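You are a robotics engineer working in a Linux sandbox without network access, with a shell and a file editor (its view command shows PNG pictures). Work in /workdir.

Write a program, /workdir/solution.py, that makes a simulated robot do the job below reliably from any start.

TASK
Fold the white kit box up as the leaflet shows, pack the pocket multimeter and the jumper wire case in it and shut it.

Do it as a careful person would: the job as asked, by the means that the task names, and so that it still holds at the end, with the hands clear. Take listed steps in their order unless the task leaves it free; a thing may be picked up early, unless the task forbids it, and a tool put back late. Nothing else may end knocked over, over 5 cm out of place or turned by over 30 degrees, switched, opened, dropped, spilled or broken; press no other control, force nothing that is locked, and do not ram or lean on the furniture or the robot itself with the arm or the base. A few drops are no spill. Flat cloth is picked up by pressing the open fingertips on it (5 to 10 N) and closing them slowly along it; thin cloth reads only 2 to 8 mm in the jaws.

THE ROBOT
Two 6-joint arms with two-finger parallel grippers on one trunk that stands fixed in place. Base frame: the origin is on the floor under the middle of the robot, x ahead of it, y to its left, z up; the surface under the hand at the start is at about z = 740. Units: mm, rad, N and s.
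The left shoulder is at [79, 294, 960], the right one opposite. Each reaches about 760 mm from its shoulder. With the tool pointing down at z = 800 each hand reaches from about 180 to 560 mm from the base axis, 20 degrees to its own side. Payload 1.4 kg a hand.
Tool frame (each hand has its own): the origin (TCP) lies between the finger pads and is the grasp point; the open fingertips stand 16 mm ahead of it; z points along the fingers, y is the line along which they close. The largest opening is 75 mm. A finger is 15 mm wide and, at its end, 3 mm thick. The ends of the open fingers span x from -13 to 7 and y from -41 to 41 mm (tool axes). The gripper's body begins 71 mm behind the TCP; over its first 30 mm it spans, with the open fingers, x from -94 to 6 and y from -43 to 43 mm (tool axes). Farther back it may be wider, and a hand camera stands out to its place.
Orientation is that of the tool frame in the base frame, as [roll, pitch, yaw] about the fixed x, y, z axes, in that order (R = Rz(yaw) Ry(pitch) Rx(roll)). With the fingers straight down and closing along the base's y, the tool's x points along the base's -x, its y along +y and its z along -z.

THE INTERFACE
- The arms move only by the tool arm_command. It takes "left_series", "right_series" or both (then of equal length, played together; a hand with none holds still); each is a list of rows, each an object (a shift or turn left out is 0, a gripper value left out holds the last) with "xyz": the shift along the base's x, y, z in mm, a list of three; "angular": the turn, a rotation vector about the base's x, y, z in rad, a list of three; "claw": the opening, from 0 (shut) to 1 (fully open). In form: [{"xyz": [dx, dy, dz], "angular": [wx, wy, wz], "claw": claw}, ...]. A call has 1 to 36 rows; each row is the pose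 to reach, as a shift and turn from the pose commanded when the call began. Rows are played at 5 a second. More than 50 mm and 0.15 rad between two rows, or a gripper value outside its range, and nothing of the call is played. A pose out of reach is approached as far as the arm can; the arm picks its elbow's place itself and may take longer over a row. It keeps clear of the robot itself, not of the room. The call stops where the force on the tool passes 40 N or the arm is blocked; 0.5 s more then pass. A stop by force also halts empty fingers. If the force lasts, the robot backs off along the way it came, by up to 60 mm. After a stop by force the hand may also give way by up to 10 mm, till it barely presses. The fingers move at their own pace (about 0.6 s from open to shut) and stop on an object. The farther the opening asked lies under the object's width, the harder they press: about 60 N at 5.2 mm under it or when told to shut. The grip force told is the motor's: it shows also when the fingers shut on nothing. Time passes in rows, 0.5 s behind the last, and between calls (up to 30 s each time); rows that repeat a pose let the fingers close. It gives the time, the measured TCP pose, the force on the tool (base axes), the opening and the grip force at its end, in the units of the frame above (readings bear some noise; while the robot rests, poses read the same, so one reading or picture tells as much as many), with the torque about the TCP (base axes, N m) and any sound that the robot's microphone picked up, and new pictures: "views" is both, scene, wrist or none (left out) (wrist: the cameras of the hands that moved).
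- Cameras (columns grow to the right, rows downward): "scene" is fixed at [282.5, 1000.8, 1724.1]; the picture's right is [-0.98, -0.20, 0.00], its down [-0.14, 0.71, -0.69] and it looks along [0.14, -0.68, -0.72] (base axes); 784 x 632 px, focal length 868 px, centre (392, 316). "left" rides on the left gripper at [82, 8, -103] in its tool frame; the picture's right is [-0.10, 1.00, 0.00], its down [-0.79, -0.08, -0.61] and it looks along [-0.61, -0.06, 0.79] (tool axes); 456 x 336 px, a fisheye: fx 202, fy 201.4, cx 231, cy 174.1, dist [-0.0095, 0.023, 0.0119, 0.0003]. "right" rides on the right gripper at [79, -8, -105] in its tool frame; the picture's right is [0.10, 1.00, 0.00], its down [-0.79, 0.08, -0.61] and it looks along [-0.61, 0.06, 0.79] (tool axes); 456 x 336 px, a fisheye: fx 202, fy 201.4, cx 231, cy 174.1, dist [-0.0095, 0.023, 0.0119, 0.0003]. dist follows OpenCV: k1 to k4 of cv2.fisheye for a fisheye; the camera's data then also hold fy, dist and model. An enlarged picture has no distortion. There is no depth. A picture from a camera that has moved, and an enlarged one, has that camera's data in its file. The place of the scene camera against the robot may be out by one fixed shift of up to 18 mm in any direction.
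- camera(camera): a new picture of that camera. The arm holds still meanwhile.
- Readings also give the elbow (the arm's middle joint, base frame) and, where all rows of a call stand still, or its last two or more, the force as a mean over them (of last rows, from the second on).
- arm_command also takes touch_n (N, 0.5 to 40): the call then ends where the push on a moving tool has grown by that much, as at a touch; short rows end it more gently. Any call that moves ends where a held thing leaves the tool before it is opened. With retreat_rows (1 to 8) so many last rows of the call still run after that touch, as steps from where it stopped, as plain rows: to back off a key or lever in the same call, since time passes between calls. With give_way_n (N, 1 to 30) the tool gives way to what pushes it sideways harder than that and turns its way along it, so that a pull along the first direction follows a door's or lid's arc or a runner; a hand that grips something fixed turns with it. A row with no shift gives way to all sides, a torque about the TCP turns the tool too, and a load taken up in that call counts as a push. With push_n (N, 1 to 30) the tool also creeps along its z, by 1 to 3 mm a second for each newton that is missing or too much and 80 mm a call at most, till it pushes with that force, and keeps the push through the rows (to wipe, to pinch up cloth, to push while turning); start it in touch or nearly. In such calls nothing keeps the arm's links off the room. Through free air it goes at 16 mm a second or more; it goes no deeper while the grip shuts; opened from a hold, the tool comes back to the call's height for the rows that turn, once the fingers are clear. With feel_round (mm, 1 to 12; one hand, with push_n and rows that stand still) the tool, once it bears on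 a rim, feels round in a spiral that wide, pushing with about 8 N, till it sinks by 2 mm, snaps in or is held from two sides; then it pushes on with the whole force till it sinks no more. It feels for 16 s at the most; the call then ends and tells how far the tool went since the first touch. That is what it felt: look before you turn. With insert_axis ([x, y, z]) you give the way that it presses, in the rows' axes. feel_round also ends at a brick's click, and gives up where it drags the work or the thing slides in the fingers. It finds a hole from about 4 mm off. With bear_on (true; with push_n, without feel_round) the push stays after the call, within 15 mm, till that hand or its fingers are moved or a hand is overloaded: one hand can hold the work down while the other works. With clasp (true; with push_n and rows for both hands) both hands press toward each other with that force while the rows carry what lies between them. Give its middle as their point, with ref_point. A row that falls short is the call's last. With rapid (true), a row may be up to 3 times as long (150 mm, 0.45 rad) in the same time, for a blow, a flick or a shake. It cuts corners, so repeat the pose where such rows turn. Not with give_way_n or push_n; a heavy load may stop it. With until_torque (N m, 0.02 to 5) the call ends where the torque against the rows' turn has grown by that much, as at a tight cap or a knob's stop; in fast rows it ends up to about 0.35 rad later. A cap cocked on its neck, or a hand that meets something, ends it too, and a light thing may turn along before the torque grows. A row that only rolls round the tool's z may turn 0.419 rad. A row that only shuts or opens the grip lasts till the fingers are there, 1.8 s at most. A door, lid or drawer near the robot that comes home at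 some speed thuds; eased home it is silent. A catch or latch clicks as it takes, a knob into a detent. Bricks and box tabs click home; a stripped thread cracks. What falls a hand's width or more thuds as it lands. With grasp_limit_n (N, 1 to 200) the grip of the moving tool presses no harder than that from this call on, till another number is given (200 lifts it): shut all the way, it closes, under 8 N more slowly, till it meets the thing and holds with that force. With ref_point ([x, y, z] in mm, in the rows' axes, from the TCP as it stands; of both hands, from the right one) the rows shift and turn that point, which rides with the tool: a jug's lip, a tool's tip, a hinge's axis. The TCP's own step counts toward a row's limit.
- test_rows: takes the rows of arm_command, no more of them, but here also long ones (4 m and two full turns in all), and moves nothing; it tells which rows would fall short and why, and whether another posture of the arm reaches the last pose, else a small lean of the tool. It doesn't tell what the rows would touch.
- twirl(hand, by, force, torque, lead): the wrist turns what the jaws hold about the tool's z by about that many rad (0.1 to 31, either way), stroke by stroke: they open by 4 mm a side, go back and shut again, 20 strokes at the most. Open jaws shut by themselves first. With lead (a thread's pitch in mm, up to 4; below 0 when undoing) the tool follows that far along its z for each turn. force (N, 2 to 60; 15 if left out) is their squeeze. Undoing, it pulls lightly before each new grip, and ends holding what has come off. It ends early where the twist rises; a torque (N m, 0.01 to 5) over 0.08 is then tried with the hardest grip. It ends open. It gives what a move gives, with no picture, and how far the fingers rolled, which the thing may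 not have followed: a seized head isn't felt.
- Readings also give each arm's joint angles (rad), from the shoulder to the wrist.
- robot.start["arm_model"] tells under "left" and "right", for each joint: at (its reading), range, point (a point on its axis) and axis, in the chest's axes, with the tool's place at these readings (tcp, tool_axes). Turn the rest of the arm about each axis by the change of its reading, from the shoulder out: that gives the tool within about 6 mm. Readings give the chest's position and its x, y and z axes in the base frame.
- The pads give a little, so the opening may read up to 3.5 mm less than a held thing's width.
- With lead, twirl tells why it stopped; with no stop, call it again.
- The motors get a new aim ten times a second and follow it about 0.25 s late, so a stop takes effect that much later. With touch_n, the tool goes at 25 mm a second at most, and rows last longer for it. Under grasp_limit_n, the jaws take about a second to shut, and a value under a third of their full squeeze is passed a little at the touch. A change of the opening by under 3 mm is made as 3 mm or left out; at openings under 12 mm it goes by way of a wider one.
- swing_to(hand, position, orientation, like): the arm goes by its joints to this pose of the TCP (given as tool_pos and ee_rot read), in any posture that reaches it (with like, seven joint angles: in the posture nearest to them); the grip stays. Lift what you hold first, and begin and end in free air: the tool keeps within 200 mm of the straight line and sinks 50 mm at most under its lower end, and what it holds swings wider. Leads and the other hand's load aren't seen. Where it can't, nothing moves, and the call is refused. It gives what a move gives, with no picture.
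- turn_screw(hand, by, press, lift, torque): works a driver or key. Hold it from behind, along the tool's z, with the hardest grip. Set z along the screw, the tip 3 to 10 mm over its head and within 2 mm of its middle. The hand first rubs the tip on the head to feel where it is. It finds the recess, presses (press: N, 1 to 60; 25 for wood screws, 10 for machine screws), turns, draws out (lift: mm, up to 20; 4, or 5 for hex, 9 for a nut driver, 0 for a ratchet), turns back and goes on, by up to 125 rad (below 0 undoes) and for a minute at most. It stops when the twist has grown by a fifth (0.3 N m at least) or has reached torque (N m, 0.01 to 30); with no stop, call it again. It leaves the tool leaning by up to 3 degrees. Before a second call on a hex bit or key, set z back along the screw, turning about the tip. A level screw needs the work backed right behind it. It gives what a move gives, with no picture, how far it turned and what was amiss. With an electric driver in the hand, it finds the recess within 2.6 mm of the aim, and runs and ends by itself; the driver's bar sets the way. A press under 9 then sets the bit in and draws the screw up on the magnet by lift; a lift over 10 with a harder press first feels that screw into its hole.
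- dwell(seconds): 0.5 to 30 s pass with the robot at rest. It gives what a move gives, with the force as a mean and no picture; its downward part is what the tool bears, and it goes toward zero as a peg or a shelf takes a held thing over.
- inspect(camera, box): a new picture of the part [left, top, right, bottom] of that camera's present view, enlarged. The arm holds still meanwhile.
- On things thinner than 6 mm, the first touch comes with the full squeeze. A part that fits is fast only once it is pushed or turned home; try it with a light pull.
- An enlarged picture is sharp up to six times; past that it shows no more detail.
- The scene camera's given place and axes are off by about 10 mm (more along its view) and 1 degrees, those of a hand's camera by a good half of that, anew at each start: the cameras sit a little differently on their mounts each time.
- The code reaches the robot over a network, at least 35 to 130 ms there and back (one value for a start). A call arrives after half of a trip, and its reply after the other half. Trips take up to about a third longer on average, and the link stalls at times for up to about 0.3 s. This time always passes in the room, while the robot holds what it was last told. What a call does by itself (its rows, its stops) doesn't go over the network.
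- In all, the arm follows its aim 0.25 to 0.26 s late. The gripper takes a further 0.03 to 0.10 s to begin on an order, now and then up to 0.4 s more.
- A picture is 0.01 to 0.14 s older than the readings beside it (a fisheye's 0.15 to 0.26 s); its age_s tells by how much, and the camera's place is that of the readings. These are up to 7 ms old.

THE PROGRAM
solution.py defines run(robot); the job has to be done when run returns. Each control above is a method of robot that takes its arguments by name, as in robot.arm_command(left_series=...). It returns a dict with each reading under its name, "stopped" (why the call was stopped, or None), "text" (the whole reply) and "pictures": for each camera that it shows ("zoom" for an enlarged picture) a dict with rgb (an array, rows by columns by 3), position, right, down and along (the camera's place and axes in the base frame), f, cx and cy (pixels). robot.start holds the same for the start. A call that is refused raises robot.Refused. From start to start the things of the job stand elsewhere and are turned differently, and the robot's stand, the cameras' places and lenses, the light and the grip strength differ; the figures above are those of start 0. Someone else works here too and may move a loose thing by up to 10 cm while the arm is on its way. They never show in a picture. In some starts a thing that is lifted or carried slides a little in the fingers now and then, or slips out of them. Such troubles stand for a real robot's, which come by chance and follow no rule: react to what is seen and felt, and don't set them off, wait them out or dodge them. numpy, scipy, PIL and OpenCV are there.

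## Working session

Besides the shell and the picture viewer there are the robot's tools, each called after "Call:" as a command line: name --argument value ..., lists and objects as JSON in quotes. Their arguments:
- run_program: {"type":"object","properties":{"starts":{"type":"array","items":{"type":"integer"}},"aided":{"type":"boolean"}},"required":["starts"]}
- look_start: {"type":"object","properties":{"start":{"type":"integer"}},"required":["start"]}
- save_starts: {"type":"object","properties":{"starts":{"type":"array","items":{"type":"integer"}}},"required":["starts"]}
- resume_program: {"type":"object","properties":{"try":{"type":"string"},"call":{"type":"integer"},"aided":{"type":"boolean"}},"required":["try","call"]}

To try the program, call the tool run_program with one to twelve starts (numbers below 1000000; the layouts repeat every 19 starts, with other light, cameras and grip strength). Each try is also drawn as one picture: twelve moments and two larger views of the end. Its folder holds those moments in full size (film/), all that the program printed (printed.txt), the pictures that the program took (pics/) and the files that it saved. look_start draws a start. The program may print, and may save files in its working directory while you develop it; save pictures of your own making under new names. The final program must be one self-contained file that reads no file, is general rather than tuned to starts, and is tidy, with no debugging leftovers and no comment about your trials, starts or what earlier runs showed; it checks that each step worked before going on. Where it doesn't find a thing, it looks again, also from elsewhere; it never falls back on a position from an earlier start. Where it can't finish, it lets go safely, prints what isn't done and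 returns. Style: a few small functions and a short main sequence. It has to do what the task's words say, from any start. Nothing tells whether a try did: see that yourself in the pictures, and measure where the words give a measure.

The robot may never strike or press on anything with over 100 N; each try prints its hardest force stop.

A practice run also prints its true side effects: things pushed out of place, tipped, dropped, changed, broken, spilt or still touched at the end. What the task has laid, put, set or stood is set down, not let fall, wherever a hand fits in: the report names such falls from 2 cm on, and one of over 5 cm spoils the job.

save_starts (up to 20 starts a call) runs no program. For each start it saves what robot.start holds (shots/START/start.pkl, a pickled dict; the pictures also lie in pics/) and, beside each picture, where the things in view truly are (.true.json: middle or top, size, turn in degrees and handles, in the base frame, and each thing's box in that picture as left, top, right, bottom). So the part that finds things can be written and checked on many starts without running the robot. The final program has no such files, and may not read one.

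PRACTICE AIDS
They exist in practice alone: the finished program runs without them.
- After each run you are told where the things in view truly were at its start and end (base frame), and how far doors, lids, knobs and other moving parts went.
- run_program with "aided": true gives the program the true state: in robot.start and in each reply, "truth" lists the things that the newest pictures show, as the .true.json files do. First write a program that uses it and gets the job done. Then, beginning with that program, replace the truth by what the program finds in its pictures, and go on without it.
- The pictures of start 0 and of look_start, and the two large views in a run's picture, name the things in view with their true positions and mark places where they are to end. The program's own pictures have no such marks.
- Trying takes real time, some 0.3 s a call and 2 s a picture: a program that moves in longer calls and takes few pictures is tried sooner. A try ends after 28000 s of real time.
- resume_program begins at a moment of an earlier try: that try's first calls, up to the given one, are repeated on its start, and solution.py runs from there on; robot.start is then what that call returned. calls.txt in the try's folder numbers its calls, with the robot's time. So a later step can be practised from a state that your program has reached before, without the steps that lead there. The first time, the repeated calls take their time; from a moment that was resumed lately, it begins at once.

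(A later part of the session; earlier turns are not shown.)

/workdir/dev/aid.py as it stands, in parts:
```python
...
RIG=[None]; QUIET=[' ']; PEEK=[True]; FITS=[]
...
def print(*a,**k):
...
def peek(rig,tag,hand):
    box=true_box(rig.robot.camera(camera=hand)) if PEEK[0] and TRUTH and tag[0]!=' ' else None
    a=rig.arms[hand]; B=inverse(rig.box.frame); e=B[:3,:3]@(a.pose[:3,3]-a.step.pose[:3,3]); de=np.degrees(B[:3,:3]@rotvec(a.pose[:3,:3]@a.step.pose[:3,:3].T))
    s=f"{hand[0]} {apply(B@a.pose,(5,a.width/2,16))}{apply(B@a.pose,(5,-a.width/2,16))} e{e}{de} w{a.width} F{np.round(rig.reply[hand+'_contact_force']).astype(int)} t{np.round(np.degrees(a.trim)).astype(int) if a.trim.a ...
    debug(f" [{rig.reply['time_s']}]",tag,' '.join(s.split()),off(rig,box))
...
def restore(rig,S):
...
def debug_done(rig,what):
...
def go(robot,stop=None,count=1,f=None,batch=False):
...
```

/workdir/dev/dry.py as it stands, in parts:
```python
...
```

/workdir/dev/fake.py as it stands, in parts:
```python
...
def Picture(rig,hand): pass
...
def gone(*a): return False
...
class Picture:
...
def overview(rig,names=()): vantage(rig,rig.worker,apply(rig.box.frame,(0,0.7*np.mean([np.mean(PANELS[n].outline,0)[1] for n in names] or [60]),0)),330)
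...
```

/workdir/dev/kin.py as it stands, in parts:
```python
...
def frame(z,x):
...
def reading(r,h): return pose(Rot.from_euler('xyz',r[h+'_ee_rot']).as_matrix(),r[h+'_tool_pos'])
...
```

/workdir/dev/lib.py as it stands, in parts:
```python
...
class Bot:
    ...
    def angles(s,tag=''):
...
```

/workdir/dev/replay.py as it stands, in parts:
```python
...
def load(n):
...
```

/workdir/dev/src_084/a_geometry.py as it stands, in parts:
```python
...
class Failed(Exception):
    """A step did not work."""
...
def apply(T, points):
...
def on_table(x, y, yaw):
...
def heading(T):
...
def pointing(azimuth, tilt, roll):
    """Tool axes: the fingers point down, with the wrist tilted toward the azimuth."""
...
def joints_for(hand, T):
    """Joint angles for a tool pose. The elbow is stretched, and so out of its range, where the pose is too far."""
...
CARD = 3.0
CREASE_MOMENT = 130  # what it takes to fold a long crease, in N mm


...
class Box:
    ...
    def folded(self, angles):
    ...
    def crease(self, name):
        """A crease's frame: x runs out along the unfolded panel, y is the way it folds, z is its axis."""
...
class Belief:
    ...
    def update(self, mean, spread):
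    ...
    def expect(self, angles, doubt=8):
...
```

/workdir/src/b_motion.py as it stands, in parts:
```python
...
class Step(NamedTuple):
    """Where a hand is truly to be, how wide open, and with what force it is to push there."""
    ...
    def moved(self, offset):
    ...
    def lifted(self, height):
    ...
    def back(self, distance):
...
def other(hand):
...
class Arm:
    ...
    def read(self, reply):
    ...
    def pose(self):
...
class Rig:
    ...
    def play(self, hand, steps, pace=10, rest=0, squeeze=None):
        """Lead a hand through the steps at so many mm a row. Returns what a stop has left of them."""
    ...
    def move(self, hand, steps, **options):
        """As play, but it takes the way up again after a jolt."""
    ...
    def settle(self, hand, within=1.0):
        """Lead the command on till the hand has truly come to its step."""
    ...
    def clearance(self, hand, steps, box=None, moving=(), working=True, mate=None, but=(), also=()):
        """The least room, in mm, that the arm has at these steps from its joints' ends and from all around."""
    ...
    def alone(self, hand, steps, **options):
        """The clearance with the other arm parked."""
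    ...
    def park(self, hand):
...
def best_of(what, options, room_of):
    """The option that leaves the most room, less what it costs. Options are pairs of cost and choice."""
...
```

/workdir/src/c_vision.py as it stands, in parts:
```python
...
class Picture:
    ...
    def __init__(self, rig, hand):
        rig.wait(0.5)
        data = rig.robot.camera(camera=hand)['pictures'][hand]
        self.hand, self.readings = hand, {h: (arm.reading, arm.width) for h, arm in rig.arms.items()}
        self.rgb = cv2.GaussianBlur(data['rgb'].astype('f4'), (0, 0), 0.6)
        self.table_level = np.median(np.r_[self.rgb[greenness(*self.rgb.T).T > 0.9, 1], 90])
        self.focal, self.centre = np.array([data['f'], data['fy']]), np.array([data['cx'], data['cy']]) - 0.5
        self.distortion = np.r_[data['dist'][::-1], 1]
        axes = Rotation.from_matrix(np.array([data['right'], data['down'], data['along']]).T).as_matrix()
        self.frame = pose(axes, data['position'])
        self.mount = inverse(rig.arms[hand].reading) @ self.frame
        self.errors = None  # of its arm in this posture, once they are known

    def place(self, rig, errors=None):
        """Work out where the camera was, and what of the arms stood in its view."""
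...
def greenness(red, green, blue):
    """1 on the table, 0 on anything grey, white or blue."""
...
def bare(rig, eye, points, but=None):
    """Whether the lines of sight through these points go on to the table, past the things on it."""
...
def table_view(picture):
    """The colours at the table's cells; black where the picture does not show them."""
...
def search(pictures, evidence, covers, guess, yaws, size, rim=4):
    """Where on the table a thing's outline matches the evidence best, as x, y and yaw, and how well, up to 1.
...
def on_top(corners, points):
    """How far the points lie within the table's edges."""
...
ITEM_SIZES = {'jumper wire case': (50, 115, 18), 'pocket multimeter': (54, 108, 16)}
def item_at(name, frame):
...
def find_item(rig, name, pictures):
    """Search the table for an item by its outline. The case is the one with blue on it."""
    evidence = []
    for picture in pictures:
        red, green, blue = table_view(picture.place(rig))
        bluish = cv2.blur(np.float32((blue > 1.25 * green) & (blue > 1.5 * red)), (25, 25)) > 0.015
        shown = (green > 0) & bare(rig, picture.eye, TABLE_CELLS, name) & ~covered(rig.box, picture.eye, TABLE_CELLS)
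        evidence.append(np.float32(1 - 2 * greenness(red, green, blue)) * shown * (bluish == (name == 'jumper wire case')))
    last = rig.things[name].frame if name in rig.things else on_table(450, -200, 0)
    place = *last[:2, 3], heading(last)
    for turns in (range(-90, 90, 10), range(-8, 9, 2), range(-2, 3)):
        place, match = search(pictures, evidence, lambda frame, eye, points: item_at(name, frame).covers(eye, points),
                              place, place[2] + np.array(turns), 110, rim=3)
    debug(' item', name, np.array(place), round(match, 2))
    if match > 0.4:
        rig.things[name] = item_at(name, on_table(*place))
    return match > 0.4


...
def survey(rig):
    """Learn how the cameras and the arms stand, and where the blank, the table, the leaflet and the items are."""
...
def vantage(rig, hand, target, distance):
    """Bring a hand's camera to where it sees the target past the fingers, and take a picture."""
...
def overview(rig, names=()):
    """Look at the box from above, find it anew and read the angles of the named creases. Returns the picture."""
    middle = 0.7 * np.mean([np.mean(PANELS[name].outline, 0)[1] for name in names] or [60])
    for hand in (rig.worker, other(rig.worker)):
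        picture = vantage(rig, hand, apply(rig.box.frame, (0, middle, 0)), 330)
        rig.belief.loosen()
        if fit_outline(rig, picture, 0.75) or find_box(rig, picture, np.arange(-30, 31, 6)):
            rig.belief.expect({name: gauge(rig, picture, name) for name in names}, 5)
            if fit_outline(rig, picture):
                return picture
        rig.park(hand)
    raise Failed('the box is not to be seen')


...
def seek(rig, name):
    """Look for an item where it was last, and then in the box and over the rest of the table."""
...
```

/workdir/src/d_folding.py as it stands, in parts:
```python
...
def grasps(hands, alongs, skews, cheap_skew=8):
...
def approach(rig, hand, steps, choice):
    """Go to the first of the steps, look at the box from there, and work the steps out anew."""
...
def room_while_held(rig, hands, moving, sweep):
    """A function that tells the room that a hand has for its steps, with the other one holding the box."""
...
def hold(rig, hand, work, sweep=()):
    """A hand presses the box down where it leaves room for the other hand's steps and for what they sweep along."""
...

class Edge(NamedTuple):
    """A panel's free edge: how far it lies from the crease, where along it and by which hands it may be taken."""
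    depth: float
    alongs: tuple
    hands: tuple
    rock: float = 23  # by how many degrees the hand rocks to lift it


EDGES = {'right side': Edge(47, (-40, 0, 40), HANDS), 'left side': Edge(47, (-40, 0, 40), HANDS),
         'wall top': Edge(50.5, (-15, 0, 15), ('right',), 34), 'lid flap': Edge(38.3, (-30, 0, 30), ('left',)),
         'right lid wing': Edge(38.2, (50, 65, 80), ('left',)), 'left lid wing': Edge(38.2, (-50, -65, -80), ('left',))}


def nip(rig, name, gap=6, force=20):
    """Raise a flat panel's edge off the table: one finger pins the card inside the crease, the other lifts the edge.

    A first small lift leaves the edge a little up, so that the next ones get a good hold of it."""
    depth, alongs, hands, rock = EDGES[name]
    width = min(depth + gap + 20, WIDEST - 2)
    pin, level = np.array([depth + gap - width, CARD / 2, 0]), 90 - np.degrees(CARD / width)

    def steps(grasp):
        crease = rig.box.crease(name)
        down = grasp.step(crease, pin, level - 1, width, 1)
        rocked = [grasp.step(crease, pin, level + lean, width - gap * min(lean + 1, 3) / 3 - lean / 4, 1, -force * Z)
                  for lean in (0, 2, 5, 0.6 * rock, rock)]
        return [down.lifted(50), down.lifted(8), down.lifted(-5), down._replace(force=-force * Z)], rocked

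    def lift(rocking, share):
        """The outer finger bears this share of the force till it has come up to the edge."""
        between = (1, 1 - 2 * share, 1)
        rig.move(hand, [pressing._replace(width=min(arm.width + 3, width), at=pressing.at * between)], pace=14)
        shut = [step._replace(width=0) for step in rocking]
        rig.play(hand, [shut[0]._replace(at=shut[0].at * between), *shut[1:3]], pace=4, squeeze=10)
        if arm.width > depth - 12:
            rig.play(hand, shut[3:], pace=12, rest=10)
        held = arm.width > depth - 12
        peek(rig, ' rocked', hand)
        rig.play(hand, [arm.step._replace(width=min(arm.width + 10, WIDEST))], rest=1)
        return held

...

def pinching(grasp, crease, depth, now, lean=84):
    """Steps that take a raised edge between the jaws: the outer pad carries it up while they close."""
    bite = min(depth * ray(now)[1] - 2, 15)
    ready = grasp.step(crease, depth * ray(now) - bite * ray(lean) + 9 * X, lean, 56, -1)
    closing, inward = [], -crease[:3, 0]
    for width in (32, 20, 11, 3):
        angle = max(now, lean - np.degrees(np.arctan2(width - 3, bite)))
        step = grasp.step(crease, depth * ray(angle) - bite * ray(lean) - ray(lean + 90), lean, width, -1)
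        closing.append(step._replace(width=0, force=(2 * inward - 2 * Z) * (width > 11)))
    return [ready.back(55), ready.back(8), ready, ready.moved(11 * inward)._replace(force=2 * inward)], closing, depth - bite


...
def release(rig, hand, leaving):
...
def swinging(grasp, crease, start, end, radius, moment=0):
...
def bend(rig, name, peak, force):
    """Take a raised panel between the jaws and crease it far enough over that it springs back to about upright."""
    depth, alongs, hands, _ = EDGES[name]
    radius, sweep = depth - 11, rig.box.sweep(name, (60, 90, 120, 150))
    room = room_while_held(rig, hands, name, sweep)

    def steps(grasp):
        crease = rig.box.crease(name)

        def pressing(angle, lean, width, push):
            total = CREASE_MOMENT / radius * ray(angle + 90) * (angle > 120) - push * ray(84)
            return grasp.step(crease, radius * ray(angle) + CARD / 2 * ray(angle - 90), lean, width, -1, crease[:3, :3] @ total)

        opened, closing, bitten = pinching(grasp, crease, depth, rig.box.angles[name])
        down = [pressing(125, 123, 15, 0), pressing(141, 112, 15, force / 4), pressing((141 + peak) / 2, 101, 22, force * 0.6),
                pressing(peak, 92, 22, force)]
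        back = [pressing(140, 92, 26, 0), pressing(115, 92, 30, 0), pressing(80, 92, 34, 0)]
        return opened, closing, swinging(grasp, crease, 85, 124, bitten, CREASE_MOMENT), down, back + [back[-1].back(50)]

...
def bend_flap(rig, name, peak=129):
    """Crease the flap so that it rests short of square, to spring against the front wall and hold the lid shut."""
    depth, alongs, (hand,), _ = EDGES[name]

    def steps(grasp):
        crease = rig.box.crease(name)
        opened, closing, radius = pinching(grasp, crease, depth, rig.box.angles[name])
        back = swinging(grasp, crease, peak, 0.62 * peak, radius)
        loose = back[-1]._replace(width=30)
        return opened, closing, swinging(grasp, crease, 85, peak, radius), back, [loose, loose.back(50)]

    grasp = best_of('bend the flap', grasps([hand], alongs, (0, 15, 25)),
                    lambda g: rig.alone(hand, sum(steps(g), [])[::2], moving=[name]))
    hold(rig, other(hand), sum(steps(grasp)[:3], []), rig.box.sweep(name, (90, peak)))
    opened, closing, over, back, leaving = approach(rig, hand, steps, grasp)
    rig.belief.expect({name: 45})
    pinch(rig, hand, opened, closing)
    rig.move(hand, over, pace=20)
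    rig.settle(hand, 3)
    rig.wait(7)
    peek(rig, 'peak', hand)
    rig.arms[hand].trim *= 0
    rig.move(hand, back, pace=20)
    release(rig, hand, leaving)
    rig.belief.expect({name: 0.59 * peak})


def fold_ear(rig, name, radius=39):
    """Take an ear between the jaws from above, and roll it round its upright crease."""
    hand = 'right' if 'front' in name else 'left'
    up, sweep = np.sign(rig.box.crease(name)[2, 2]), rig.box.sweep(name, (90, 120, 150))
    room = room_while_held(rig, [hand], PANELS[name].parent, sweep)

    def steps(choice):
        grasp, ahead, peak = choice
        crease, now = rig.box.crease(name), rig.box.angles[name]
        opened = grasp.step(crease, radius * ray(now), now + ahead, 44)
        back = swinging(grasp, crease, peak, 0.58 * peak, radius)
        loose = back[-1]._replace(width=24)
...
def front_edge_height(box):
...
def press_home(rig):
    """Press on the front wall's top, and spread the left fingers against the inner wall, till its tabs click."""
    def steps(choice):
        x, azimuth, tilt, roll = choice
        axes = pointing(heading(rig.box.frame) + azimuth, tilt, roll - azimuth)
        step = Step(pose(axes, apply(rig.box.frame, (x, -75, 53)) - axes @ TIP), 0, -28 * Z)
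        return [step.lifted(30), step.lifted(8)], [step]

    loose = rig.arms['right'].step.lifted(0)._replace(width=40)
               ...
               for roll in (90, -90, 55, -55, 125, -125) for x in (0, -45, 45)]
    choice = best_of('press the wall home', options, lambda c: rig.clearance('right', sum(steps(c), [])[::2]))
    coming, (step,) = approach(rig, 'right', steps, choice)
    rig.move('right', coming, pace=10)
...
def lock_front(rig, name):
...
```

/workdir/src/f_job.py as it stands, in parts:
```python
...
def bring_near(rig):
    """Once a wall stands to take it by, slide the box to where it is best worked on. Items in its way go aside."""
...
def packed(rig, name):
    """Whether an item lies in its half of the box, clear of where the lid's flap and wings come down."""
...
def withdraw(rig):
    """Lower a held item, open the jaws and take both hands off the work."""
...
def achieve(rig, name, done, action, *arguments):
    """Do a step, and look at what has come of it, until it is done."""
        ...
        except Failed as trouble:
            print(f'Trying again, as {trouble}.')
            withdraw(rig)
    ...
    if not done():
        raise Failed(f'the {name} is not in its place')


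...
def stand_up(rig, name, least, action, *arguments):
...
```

View /workdir/m.png

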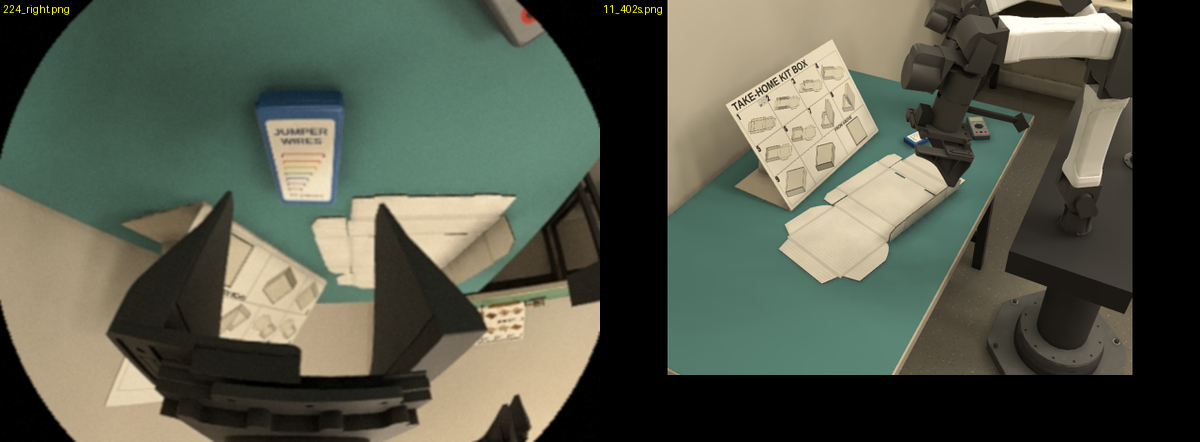

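```bash
cd /workdir && cat > dev/shot.py <<'EOF'
exec(open('/workdir/dev/aid.py').read())
START=pickle.load(open('/workdir/shots/15/start.pkl','rb'))
class R: start=START
def shot(run,n):
    P,S,seen=pickle.load(open(glob.glob(f'/workdir/runs/{run}*/shot{n:03d}.pkl')[0],'rb'))
    rig=Rig(R); restore(rig,S); p=Picture.__new__(Picture); vars(p).update(P); p.rgb=p.rgb.astype('f4'); RIG[0]=rig
    return rig,(p.place(rig) if rig.arms[p.hand].mount is not None else p),seen and Box(*seen)
EOF
cat > dev/t.py <<'EOF'
exec(open('/workdir/dev/shot.py').read())
def stats(rgb):
    r,g,b=rgb.reshape(-1,3).T
    t=np.median(rgb.reshape(-1,3)[greenness(r,g,b)>.9],0)
    bl=(b/t[2]>1.15*g/t[1])&(r/t[0]<1.1*g/t[1])&(g>15)
    c=np.median(rgb.reshape(-1,3)[bl],0) if bl.sum()>30 else t*0
    return f'table {t.round()} b/g {t[2]/t[1]:.2f} r/g {t[0]/t[1]:.2f} blue {c.round()} {c[2]/max(c[1],1):.2f} n{bl.sum()}'
for run,n in (('085_start0',9),('085_start1',9),('085_start1',19),('085_start3',9),('085_start3',19),('085_start4',9),('084',61)):
    rig,p,_=shot(run,n); print(run,n,stats(p.rgb))
for s in range(10):
    D=pickle.load(open(f'/workdir/runs/076_start{s}/data.pkl','rb')); print(s,stats(D[-2]['pic']['rgb'].astype('f4')),'|',stats(D[1]['pic']['rgb'].astype('f4'))[:42])
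rig,p,_=shot('085_start3',19); red,green,blue=table_view(p)
bluish = cv2.blur(np.float32((blue > 1.25 * green) & (blue > 1.5 * red)), (25, 25)) > 0.015
im=np.dstack([greenness(red,green,blue)*255,bluish*255,bare(rig,p.eye,TABLE_CELLS,'jumper wire case')*100])[120:210,140:230]
cv2.imwrite('m.png',cv2.resize(np.hstack([im,np.dstack([blue,green,red])[120:210,140:230]]).astype('u1'),None,fx=4,fy=4,interpolation=0))
EOF
python dev/t.py
```

```text
085_start0 9 table [101. 141. 129.] b/g 0.91 r/g 0.72 blue [ 78. 106. 136.] 1.29 n512
085_start1 9 table [71. 98. 83.] b/g 0.85 r/g 0.72 blue [46. 63. 76.] 1.20 n588
085_start1 19 table [71. 97. 82.] b/g 0.85 r/g 0.73 blue [54. 75. 89.] 1.19 n1568
085_start3 9 table [ 77. 110.  94.] b/g 0.86 r/g 0.70 blue [55. 81. 93.] 1.16 n379
085_start3 19 table [ 73. 102.  88.] b/g 0.86 r/g 0.71 blue [45. 66. 82.] 1.25 n1592
085_start4 9 table [ 90. 130. 113.] b/g 0.87 r/g 0.69 blue [44. 70. 87.] 1.26 n256
084 61 table [ 69. 102.  94.] b/g 0.92 r/g 0.68 blue [ 52.  79. 100.] 1.27 n1077
0 table [ 80. 111. 101.] b/g 0.91 r/g 0.72 blue [39. 59. 73.] 1.24 n294 | table [ 86. 119. 104.] b/g 0.87 r/g 0.72 b
1 table [70. 96. 82.] b/g 0.85 r/g 0.73 blue [0. 0. 0.] 0.00 n0 | table [ 74. 109.  96.] b/g 0.88 r/g 0.68 b
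2 table [60. 89. 85.] b/g 0.96 r/g 0.67 blue [0. 0. 0.] 0.00 n0 | table [ 76. 114. 109.] b/g 0.96 r/g 0.67 b
3 table [ 75. 107.  93.] b/g 0.87 r/g 0.70 blue [30. 52. 72.] 1.38 n734 | table [ 87. 123. 107.] b/g 0.87 r/g 0.71 b
4 table [ 95. 136. 119.] b/g 0.88 r/g 0.70 blue [0. 0. 0.] 0.00 n0 | table [ 85. 124. 110.] b/g 0.89 r/g 0.69 b
5 table [66. 95. 87.] b/g 0.92 r/g 0.69 blue [0. 0. 0.] 0.00 n0 | table [66. 93. 85.] b/g 0.91 r/g 0.71 blue
6 table [55. 79. 71.] b/g 0.90 r/g 0.70 blue [0. 0. 0.] 0.00 n1 | table [68. 98. 88.] b/g 0.90 r/g 0.69 blue
7 table [ 97. 132. 116.] b/g 0.88 r/g 0.73 blue [0. 0. 0.] 0.00 n0 | table [ 85. 123. 111.] b/g 0.90 r/g 0.69 b
8 table [62. 89. 80.] b/g 0.90 r/g 0.70 blue [0. 0. 0.] 0.00 n0 | table [ 78. 112. 102.] b/g 0.91 r/g 0.70 b
9 table [ 85. 120. 106.] b/g 0.88 r/g 0.71 blue [0. 0. 0.] 0.00 n0 | table [ 96. 142. 128.] b/g 0.90 r/g 0.68 b
```

View /workdir/m.png

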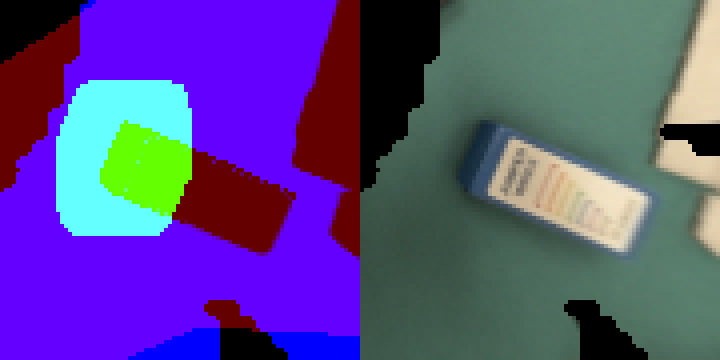

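```bash
cd /workdir && cat > dev/ed.py <<'EOF'
def sub(f,a,b,n=1):
    f={'A':'src/a_geometry.py','B':'src/b_motion.py','V':'src/c_vision.py','D':'src/d_folding.py','P':'src/e_packing.py','J':'src/f_job.py'}.get(f,f)
    s=open(f).read(); assert s.count(a)==n,(f,a,s.count(a)); open(f,'w').write(s.replace(a,b))
def cut(f,a,b,new):
    f={'A':'src/a_geometry.py','B':'src/b_motion.py','V':'src/c_vision.py','D':'src/d_folding.py','P':'src/e_packing.py','J':'src/f_job.py'}.get(f,f)
    s=open(f).read(); i=s.index(a); j=s.index(b,i) if b else len(s); open(f,'w').write(s[:i]+new+s[j:])
EOF
python - <<'EOF'
exec(open('dev/ed.py').read())
sub('V',"""        self.table_level = np.median(np.r_[self.rgb[greenness(*self.rgb.T).T > 0.9, 1], 90])
""","""        _, self.table_level, blue = np.median(np.vstack([self.rgb[greenness(*self.rgb.T).T > 0.9], (62, 90, 83)]), 0)
        self.rgb[..., 2] *= 0.92 * self.table_level / blue
""")
sub('V',"""        bluish = cv2.blur(np.float32((blue > 1.25 * green) & (blue > 1.5 * red)), (25, 25)) > 0.015
""","""        bluish = cv2.blur(np.float32((blue > 1.15 * green) & (blue > 1.35 * red)), (35 if is_case else 21,) * 2) > 0.01
""")
sub('V',"""* shown * (bluish == (name == 'jumper wire case')))""","""* shown * (bluish == is_case))""")
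sub('V','''The case is the one with blue on it."""
    evidence = []''','''The case is the one with blue on it."""
    evidence, is_case = [], name == 'jumper wire case\'''')
sub('dev/shot.py',"p.rgb=p.rgb.astype('f4');","p.rgb=p.rgb.astype('f4'); t=np.median(p.rgb[greenness(*p.rgb.T).T>.9],0); p.rgb[...,2]*=.92*t[1]/t[2];")
EOF
cat > dev/t.py <<'EOF'
exec(open('/workdir/dev/shot.py').read())
def debug(*a):
    if a[0]==' item': print(' ',a[1][:6],a[2],a[3],end='')
for run,ns in (('085_start0',(15,18,19,22)),('085_start1',(19,22,23,24)),('085_start3',(19,)),('084',(59,61))):
  for n in ns:
    rig,p,_=shot(run,n); print(run,n,end='')
    for name in ITEM_SIZES: find_item(rig,name,[p])
    print()
for run in ('085_start0','085_start1','085_start3','085_start4'):
    rig,_,_=shot(run,11); P=[shot(run,n)[1] for n in (8,9,10)]; print(run,end='')
    for name in ITEM_SIZES: rig.things.pop(name)
    for name in ITEM_SIZES: find_item(rig,name,P)
    print()
EOF
python dev/t.py
```

```text
085_start0 15  jumper [459. -92. -79.] 0.57  pocket [ 642. -155.   64.] 0.39
085_start0 18  jumper [ 381. -260.  -45.] 0.58  pocket [ 303. -149.   38.] 0.62
085_start0 19  jumper [ 381. -260.  -45.] 0.45  pocket [ 303. -149.   38.] 0.62
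085_start0 22  jumper [ 378. -260.  -45.] 0.61  pocket [ 276. -224.  -45.] 0.61
085_start1 19  jumper [ 483. -215.   35.] 0.6  pocket [ 321. -245.   76.] 0.53
085_start1 22  jumper [ 438. -302.  135.] 0.61  pocket [ 318. -245.   77.] 0.61
085_start1 23  jumper [  60. -560.  225.] 0.0  pocket [534. 391. 135.] 0.36
085_start1 24  jumper [ 435. -302.  135.] 0.6  pocket [ 318. -245.   76.] 0.59
085_start3 19  jumper [552.  -8. -23.] 0.57  pocket [378. 463. -15.] 0.27
084 59  jumper [ 459. -215.  -45.] 0.41  pocket [ 333. -272.   14.] 0.54
084 61  jumper [ 459. -215.  -50.] 0.59  pocket [ 696.  -209.   -93.6] 0.35
085_start0  jumper [456. -95. -79.] 0.59  pocket [ 303. -149.   38.] 0.73
085_start1  jumper [ 480. -212.   35.] 0.67  pocket [ 318. -245.   76.] 0.71
085_start3  jumper [549. -11. -27.] 0.64  pocket [ 417. -125.   32.] 0.73
085_start4  jumper [ 720. -134.  -41.] 0.56  pocket [ 459. -311.  -25.] 0.71
```

```bash
cd /workdir && python - <<'EOF'
exec(open('dev/ed.py').read())
sub('V',"""    if match > 0.4:
        rig.things[name] = item_at(name, on_table(*place))
    return match > 0.4""","""    if match > 0.47:
        rig.things[name] = item_at(name, on_table(*place))
    return match > 0.47""")
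sub('V',"""        picture = vantage(rig, hand, apply(rig.box.frame, (0, middle, 0)), 330)
""","""        try:
            picture = vantage(rig, hand, apply(rig.box.frame, (0, middle, 0)), 330)
        except NoRoom:
            continue
""")
cut('D','class Edge(','def pinching(','''class Edge(NamedTuple):
    """A panel's free edge: how far it lies from the crease, where along it and by which hands it may be taken."""
    depth: float
    alongs: tuple
    hands: tuple
    moment: float = 130  # what it takes to fold the crease, in N mm
    rock: float = 26  # by how many degrees the hand rocks to lift the edge


EDGES = {'right side': Edge(47, (-40, 0, 40), HANDS), 'left side': Edge(47, (-40, 0, 40), HANDS),
         'wall top': Edge(50.5, (-15, 0, 15), ('right',), rock=34), 'lid flap': Edge(38.3, (-30, 0, 30), ('left',)),
         'right lid wing': Edge(38.2, (50, 65, 80), ('left',), 85), 'left lid wing': Edge(38.2, (-50, -65, -80), ('left',), 85)}
NIP = dict(lifts=(0.8, 1, 1), squeeze=10, force=20, more=0)


def nip(rig, name, gap=6):
    """Raise a flat panel's edge off the table: one finger pins the card inside the crease, the other lifts the edge.

    Each lift leaves the edge a little higher, so that the next one gets lower under it."""
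    depth, alongs, hands, _, rock = EDGES[name]
    force, rock = NIP['force'], rock + NIP['more']
    width = min(depth + gap + 20, WIDEST - 2)
    pin, level = np.array([depth + gap - width, CARD / 2, 0]), 90 - np.degrees(CARD / width)

    def pressing(grasp, lean, opening, share=0):
        """The outer finger bears this share of the force."""
        step = grasp.step(rig.box.crease(name), pin, level + lean, opening, 1, -force * Z)
        return step._replace(at=step.at * (1, 1 - 2 * share, 1))

    def steps(grasp):
        down = pressing(grasp, -1, width, 0.3)
        return [down.lifted(50), down.lifted(8), down.lifted(-5), down], [pressing(grasp, rock, depth + 5)]

    def lift(angle):
        rig.move(hand, [down._replace(width=min(arm.width + 3, width))], pace=12)
        for _ in range(4):
            before = arm.width
            rig.play(hand, [pressing(grasp, -1, width - gap, 0.3)._replace(width=0)], pace=14, rest=2, squeeze=NIP['squeeze'])
            if before - 1.5 < arm.width or arm.width < depth - 12:
                break
        peek(rig, ' closed', hand)
        for leans, pace, rest in (((2, 5), 5, 0), ((angle / 2, angle), 12, 8)):
            if arm.width > depth - 12:
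                rig.play(hand, [pressing(grasp, lean, width - gap - lean / 2)._replace(width=0) for lean in leans], pace, rest)
        held = arm.width > depth - 12
        peek(rig, 'rocked', hand)
        rig.play(hand, [arm.step._replace(width=min(arm.width + 12, WIDEST))], rest=1)
        return held

    def room(grasp):
        outer_finger = apply(rig.box.crease(name), (depth + gap, 0, grasp.along))
        return min(rig.alone(grasp.hand, sum(steps(grasp), [])), 3 * on_top(rig.table, outer_finger) - 12)

    grasp = best_of('raise the ' + name, grasps(hands, alongs, (0, 12, 24), 2), room)
    hand, arm = grasp.hand, rig.arms[grasp.hand]
    if len(hands) == 1:
        hold(rig, other(hand), sum(steps(grasp), []))
    else:
        rig.park(other(hand))
    (above, near, landing, down), _ = approach(rig, hand, steps, grasp)
    rig.move(hand, [above, near], pace=20, rest=1, squeeze=FIRM)
    rig.settle(hand)
    rig.move(hand, [landing], pace=4)
    angle = 22 if all(lift(rock * share) for share in NIP['lifts']) else 8
    rig.move(hand, [arm.step.lifted(0), arm.step.lifted(45)], pace=20)
    rig.belief.expect({name: angle / 4, 'inner wall': angle * 0.7} if name == 'wall top' else {name: angle})


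''')
sub('A',"CREASE_MOMENT = 130  # what it takes to fold a long crease, in N mm\n","")
sub('D',"""    depth, alongs, hands, _ = EDGES[name]
    radius, sweep = depth - 11,""","""    depth, alongs, hands, moment, _ = EDGES[name]
    radius, sweep = depth - 12,""")
sub('D',"CREASE_MOMENT / radius * ray(angle + 90) * (angle > 120) - push * ray(84)","moment / radius * ray(angle + 90) * (angle > 120) - push * ray(90 - 0.3 * force)")
sub('D',"bitten, CREASE_MOMENT)","bitten, moment)")
sub('D',"pressing(80, 92, 34, 0)]","pressing(0.53 * peak, 92, 34, 0)]")
sub('D',"depth, alongs, (hand,), _ = EDGES[name]","depth, alongs, (hand,), *_ = EDGES[name]")
sub('D','''    """Take an ear between the jaws from above, and roll it round its upright crease."""
    hand = 'right' if 'front' in name else 'left\'''','''    """Take an ear between the jaws from above, and roll it round its upright crease.

    Its side wall is leaned outward meanwhile, so that the ear's tip passes over the slots in the base."""
    hand, side = 'right' if 'front' in name else 'left', PANELS[name].parent''')
sub('D',"room_while_held(rig, [hand], PANELS[name].parent, sweep)","room_while_held(rig, [hand], side, sweep)")
sub('D',"""        crease, now = rig.box.crease(name), rig.box.angles[name]
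        opened = grasp.step(crease, radius * ray(now), now + ahead, 44)
""","""        crease, now = rig.box.folded({side: 82}).crease(name), rig.box.angles[name]
        opened = grasp.step(rig.box.crease(name), radius * ray(now), now + ahead, 44)
""")
sub('D',"""    peek(rig, 'peak', hand)
    rig.move(hand, back, pace=25)
    release(rig, hand, leaving)
    rig.belief.expect({name: 0.585 * choice[2]}, 3)""","""    peek(rig, 'peak', hand)
    jammed = rig.arms[hand].width > 7
    rig.move(hand, back, pace=25)
    release(rig, hand, leaving)
    rig.belief.expect({name: 0.585 * (94 if jammed else choice[2])}, 3)""")
cut('D','def press_home(','def lock_front(','''def press_home(rig):
    """Press on the front wall's top, and spread the left fingers against the inner wall, till its tabs click."""
    def steps(choice):
        x, azimuth, tilt, roll = choice
        axes = pointing(heading(rig.box.frame) + azimuth, tilt, roll - azimuth)
        step = Step(pose(axes, apply(rig.box.frame, (x, -72.5, 53)) - axes @ TIP), 0, -28 * Z)
        return [step.lifted(30), step.lifted(8)], [step]

    def spread(widths):
        for width in widths:
            if not rig.clicks:
                rig.move('left', [rig.arms['left'].step._replace(width=width)], rest=2)
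                peek(rig, 'push', 'left')

    loose = rig.arms['right'].step.lifted(0)._replace(width=40)
    rig.move('right', [loose], rest=2, squeeze=FIRM)
    rig.move('right', [loose.lifted(75)], pace=20)
    options = [(tilt / 3 + abs(x) / 30 + abs(abs(roll) - 90) / 10, (x, azimuth, tilt, roll))
               for tilt, azimuth in ((0, 0), (15, -45), (15, -135), (25, 180), (25, 0))
               for roll in (90, -90, 55, -55, 125, -125) for x in (0, -45, 45)]
    choice = best_of('press the wall home', options, lambda c: rig.clearance('right', sum(steps(c), [])[::2]))
    coming, (middle,) = approach(rig, 'right', steps, choice)
    rig.move('right', coming, pace=10)
    for offset, force in ((0, 24), (3, 28), (-3, 28), (6, 28), (1, 32), (-6, 28)):
        step = middle.moved(offset * rig.box.frame[:3, 1])
        rig.move('right', [step.lifted(8)], pace=10)
        rig.settle('right', 1.5)
        rig.move('right', [step._replace(force=-3 * Z)], pace=4)
        rig.move('right', [step._replace(force=-force * Z)], pace=12)
        peek(rig, 'press', 'right')
        spread((18, 22, 16, 26, 14))
        rig.move('right', [step.lifted(0), step.lifted(8)], pace=20)
        if rig.clicks:
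            break
    rig.move('right', [step.lifted(60)], pace=20)
    rig.move('left', [rig.arms['left'].step._replace(width=14)], rest=2)
    rig.move('left', [rig.arms['left'].step.lifted(0), rig.arms['left'].step.back(60)], pace=20)


''')
sub('D',"""            outward, height, _ = apply(inner, (0, -163.3, CARD / 2 - off))
            return at(-outward, height, 56, lean)
""","""            outward, height, _ = apply(inner, (0, -163.3, CARD / 2 - off))
            return at(-outward, height, 56 - 8 * curl, lean - 30 * curl)
""")
sub('D',"""        box, crease = rig.box, rig.box.crease('front wall')

        def at(inward""","""        box, crease = rig.box, rig.box.crease('front wall')
        curl = np.clip((box.angles['wall top'] + box.angles['inner wall'] - 35) / 65, 0, 1)  # from an earlier roll

        def at(inward""")
sub('D',"""        over += [at(28, 63, 56, push=(1, 4)), at(30, 48, 56, push=(1, 6)), at(29, 36, 48, push=(0, 7))]
""","""        over += [at(28, 63 - 12 * curl, 56 - 16 * curl, 90 - 28 * curl, (1, 4)),
                 at(30, 48 - 4 * curl, 56 - 14 * curl, 90 - 18 * curl, (1, 6)), at(29, 36, 48 - 8 * curl, push=(0, 7))]
""")
cut('J','def achieve(','def stand_up(','''def achieve(rig, name, done, action, *arguments):
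    """Do a step, and look at what has come of it, until it is done. done is told how often it has been repeated."""
    for attempt in range(TRIES):
        if done(max(attempt - 1, 0)):
            return
        try:
            bring_near(rig)
            action(rig, name, *arguments)
        except Failed as trouble:
            print(f'Trying again, as {trouble}.')
            withdraw(rig)
        picture = overview(rig, [name] if name in PANELS else [])
        for item in ITEM_SIZES:
            if item in rig.astray or gone(rig, item, picture):
                seek(rig, item)
        debug_done(rig, action.__name__ + ' ' + name)
    if not done(TRIES - 1):
        raise Failed(f'the {name} is not in its place')


def fold(rig, name, least, action, *arguments):
    """Fold a crease to some angle at least. One that will not go that far may stay a little short of it."""
    achieve(rig, name, lambda repeats: rig.box.angles[name] > least - 2 * repeats, action, *arguments)


''')
sub('J',"lambda: front_edge_height(rig.box) > 13","lambda repeats: front_edge_height(rig.box) > 13 - repeats")
sub('J',"lambda: rig.clicks and","lambda _: rig.clicks and")
sub('J',"lambda: packed(rig, name)","lambda _: packed(rig, name)")
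sub('J',"fold(rig, 'lid', 85, shut_lid)","achieve(rig, 'lid', lambda _: rig.box.angles['back wall'] + rig.box.angles['lid'] > 176, shut_lid)")
sub('J',"stand_up(rig, name, 90, bend, 158, 8)","stand_up(rig, name, 87, bend, 165, 8)")
sub('B',"""                debug('STOP', (reply['stopped'] or '')[:200], [l for l in reply['text'].split('\\n') if 'reach' in l])
""","""                debug_stop(self, hand, reply, part)
""")
open('dev/aid.py','a').write('''
def debug_stop(rig,hand,reply,part):
    arm=rig.arms[hand]; row=re.search(r'row (\\d+)',reply['stopped'] or reply['text']); k=min(int(row[1]),len(part))-1 if row else 0
    q=joints_for(hand,part[k][0]); m=joints_for(hand,arm.reading)
    debug('STOP',reply['time_s'],(reply['stopped'] or '')[11:75],[l[-32:] for l in reply['text'].split('\\n') if 'reach' in l],f'{k+1}/{len(part)}','q',np.round(np.degrees(q)).astype(int),'dq',np.round(np.degrees(q-m)).astype(int),'gap',round(np.linalg.norm(part[k][0][:3,3]-arm.reading[:3,3])),'F',np.round(reply[hand+'_contact_force']).astype(int))
''')
EOF
cat > solution.py <<'EOF'
exec(open('/workdir/dev/aid.py').read())
def test(rig):
    survey(rig); debug_done(rig,'survey')
    V=[dict(lifts=(0.8,1,1),squeeze=10,force=20,more=0),dict(lifts=(1,1),squeeze=8,force=18,more=6),dict(lifts=(1,1),squeeze=12,force=22,more=0)]
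    for k,name in enumerate(('left side','right side','right lid wing','wall top','lid flap')):
        NIP.update(V[(k+int(rig.robot.start['left_tool_pos'][0]))%3]); debug('NIP',name,list(NIP.values()))
        try: nip(rig,name)
        except Failed as e: debug('FAIL',e); withdraw(rig)
        overview(rig,[name]); debug_done(rig,'nip '+name)
def run(robot):
    go(robot,f=test,batch=True)
EOF
time OMP_NUM_THREADS=1 python dev/dry.py "[3,15]"
```

```text
3 (34s): aside jumper wire case@500,-220,135; aside pocket multimeter@360,-220,0; carried 402,55,-10.0; plan fold the right front ear right -27.0 90.0 1 0 150 -32.5 joints; Trying again, as no room to fold the right front ear.; carried 382,55,-2.0
15 (30s): carried 382,55,-2.0; plan fold the right front ear right -27.0 90.0 1 0 150 -32.5 joints; Trying again, as no room to fold the right front ear.
real	0m34.862s
user	1m4.589s
sys	0m0.080s
```

```bash
cd /workdir && python - <<'EOF'
exec(open('dev/ed.py').read())
sub('D',"""        crease, now = rig.box.folded({side: 82}).crease(name), rig.box.angles[name]
        opened = grasp.step(rig.box.crease(name), radius * ray(now), now + ahead, 44)
        back = swinging(grasp, crease, peak, 0.58 * peak, radius)
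        loose = back[-1]._replace(width=24)
        return [opened.back(35), opened], swinging(grasp, crease, now + ahead, peak, radius), back, [loose, loose.back(35)]
""","""        crease, now = rig.box.crease(name), rig.box.angles[name]
        opened = grasp.step(crease, radius * ray(now), now + ahead, 44)
        lean = ray(max(rig.box.angles[side] - 82, 0))[1]
        over, back = ([step.moved(lean * max((step.pose[:3, 3] - crease[:3, 3]) @ crease[:3, 1], 0) * Z)
                       for step in swinging(grasp, crease, *ends, radius)] for ends in ((now + ahead, peak), (peak, 0.58 * peak)))
        loose = back[-1]._replace(width=24)
        return [opened.back(35), opened], over, back, [loose, loose.back(35)]
""")
sub('D',"Its side wall is leaned outward meanwhile, so that the ear's tip passes over the slots in the base.","It is lifted a little meanwhile, so that its tip passes over the slot in the base.")
EOF
time OMP_NUM_THREADS=1 python dev/dry.py "[3,15]"
```

```text
3 (28s): aside jumper wire case@500,-220,135; aside pocket multimeter@360,-220,0; carried 402,55,-10.0; carried 382,55,-2.0
15 (25s): carried 382,55,-2.0
real	0m28.566s
user	0m53.100s
sys	0m0.055s
```

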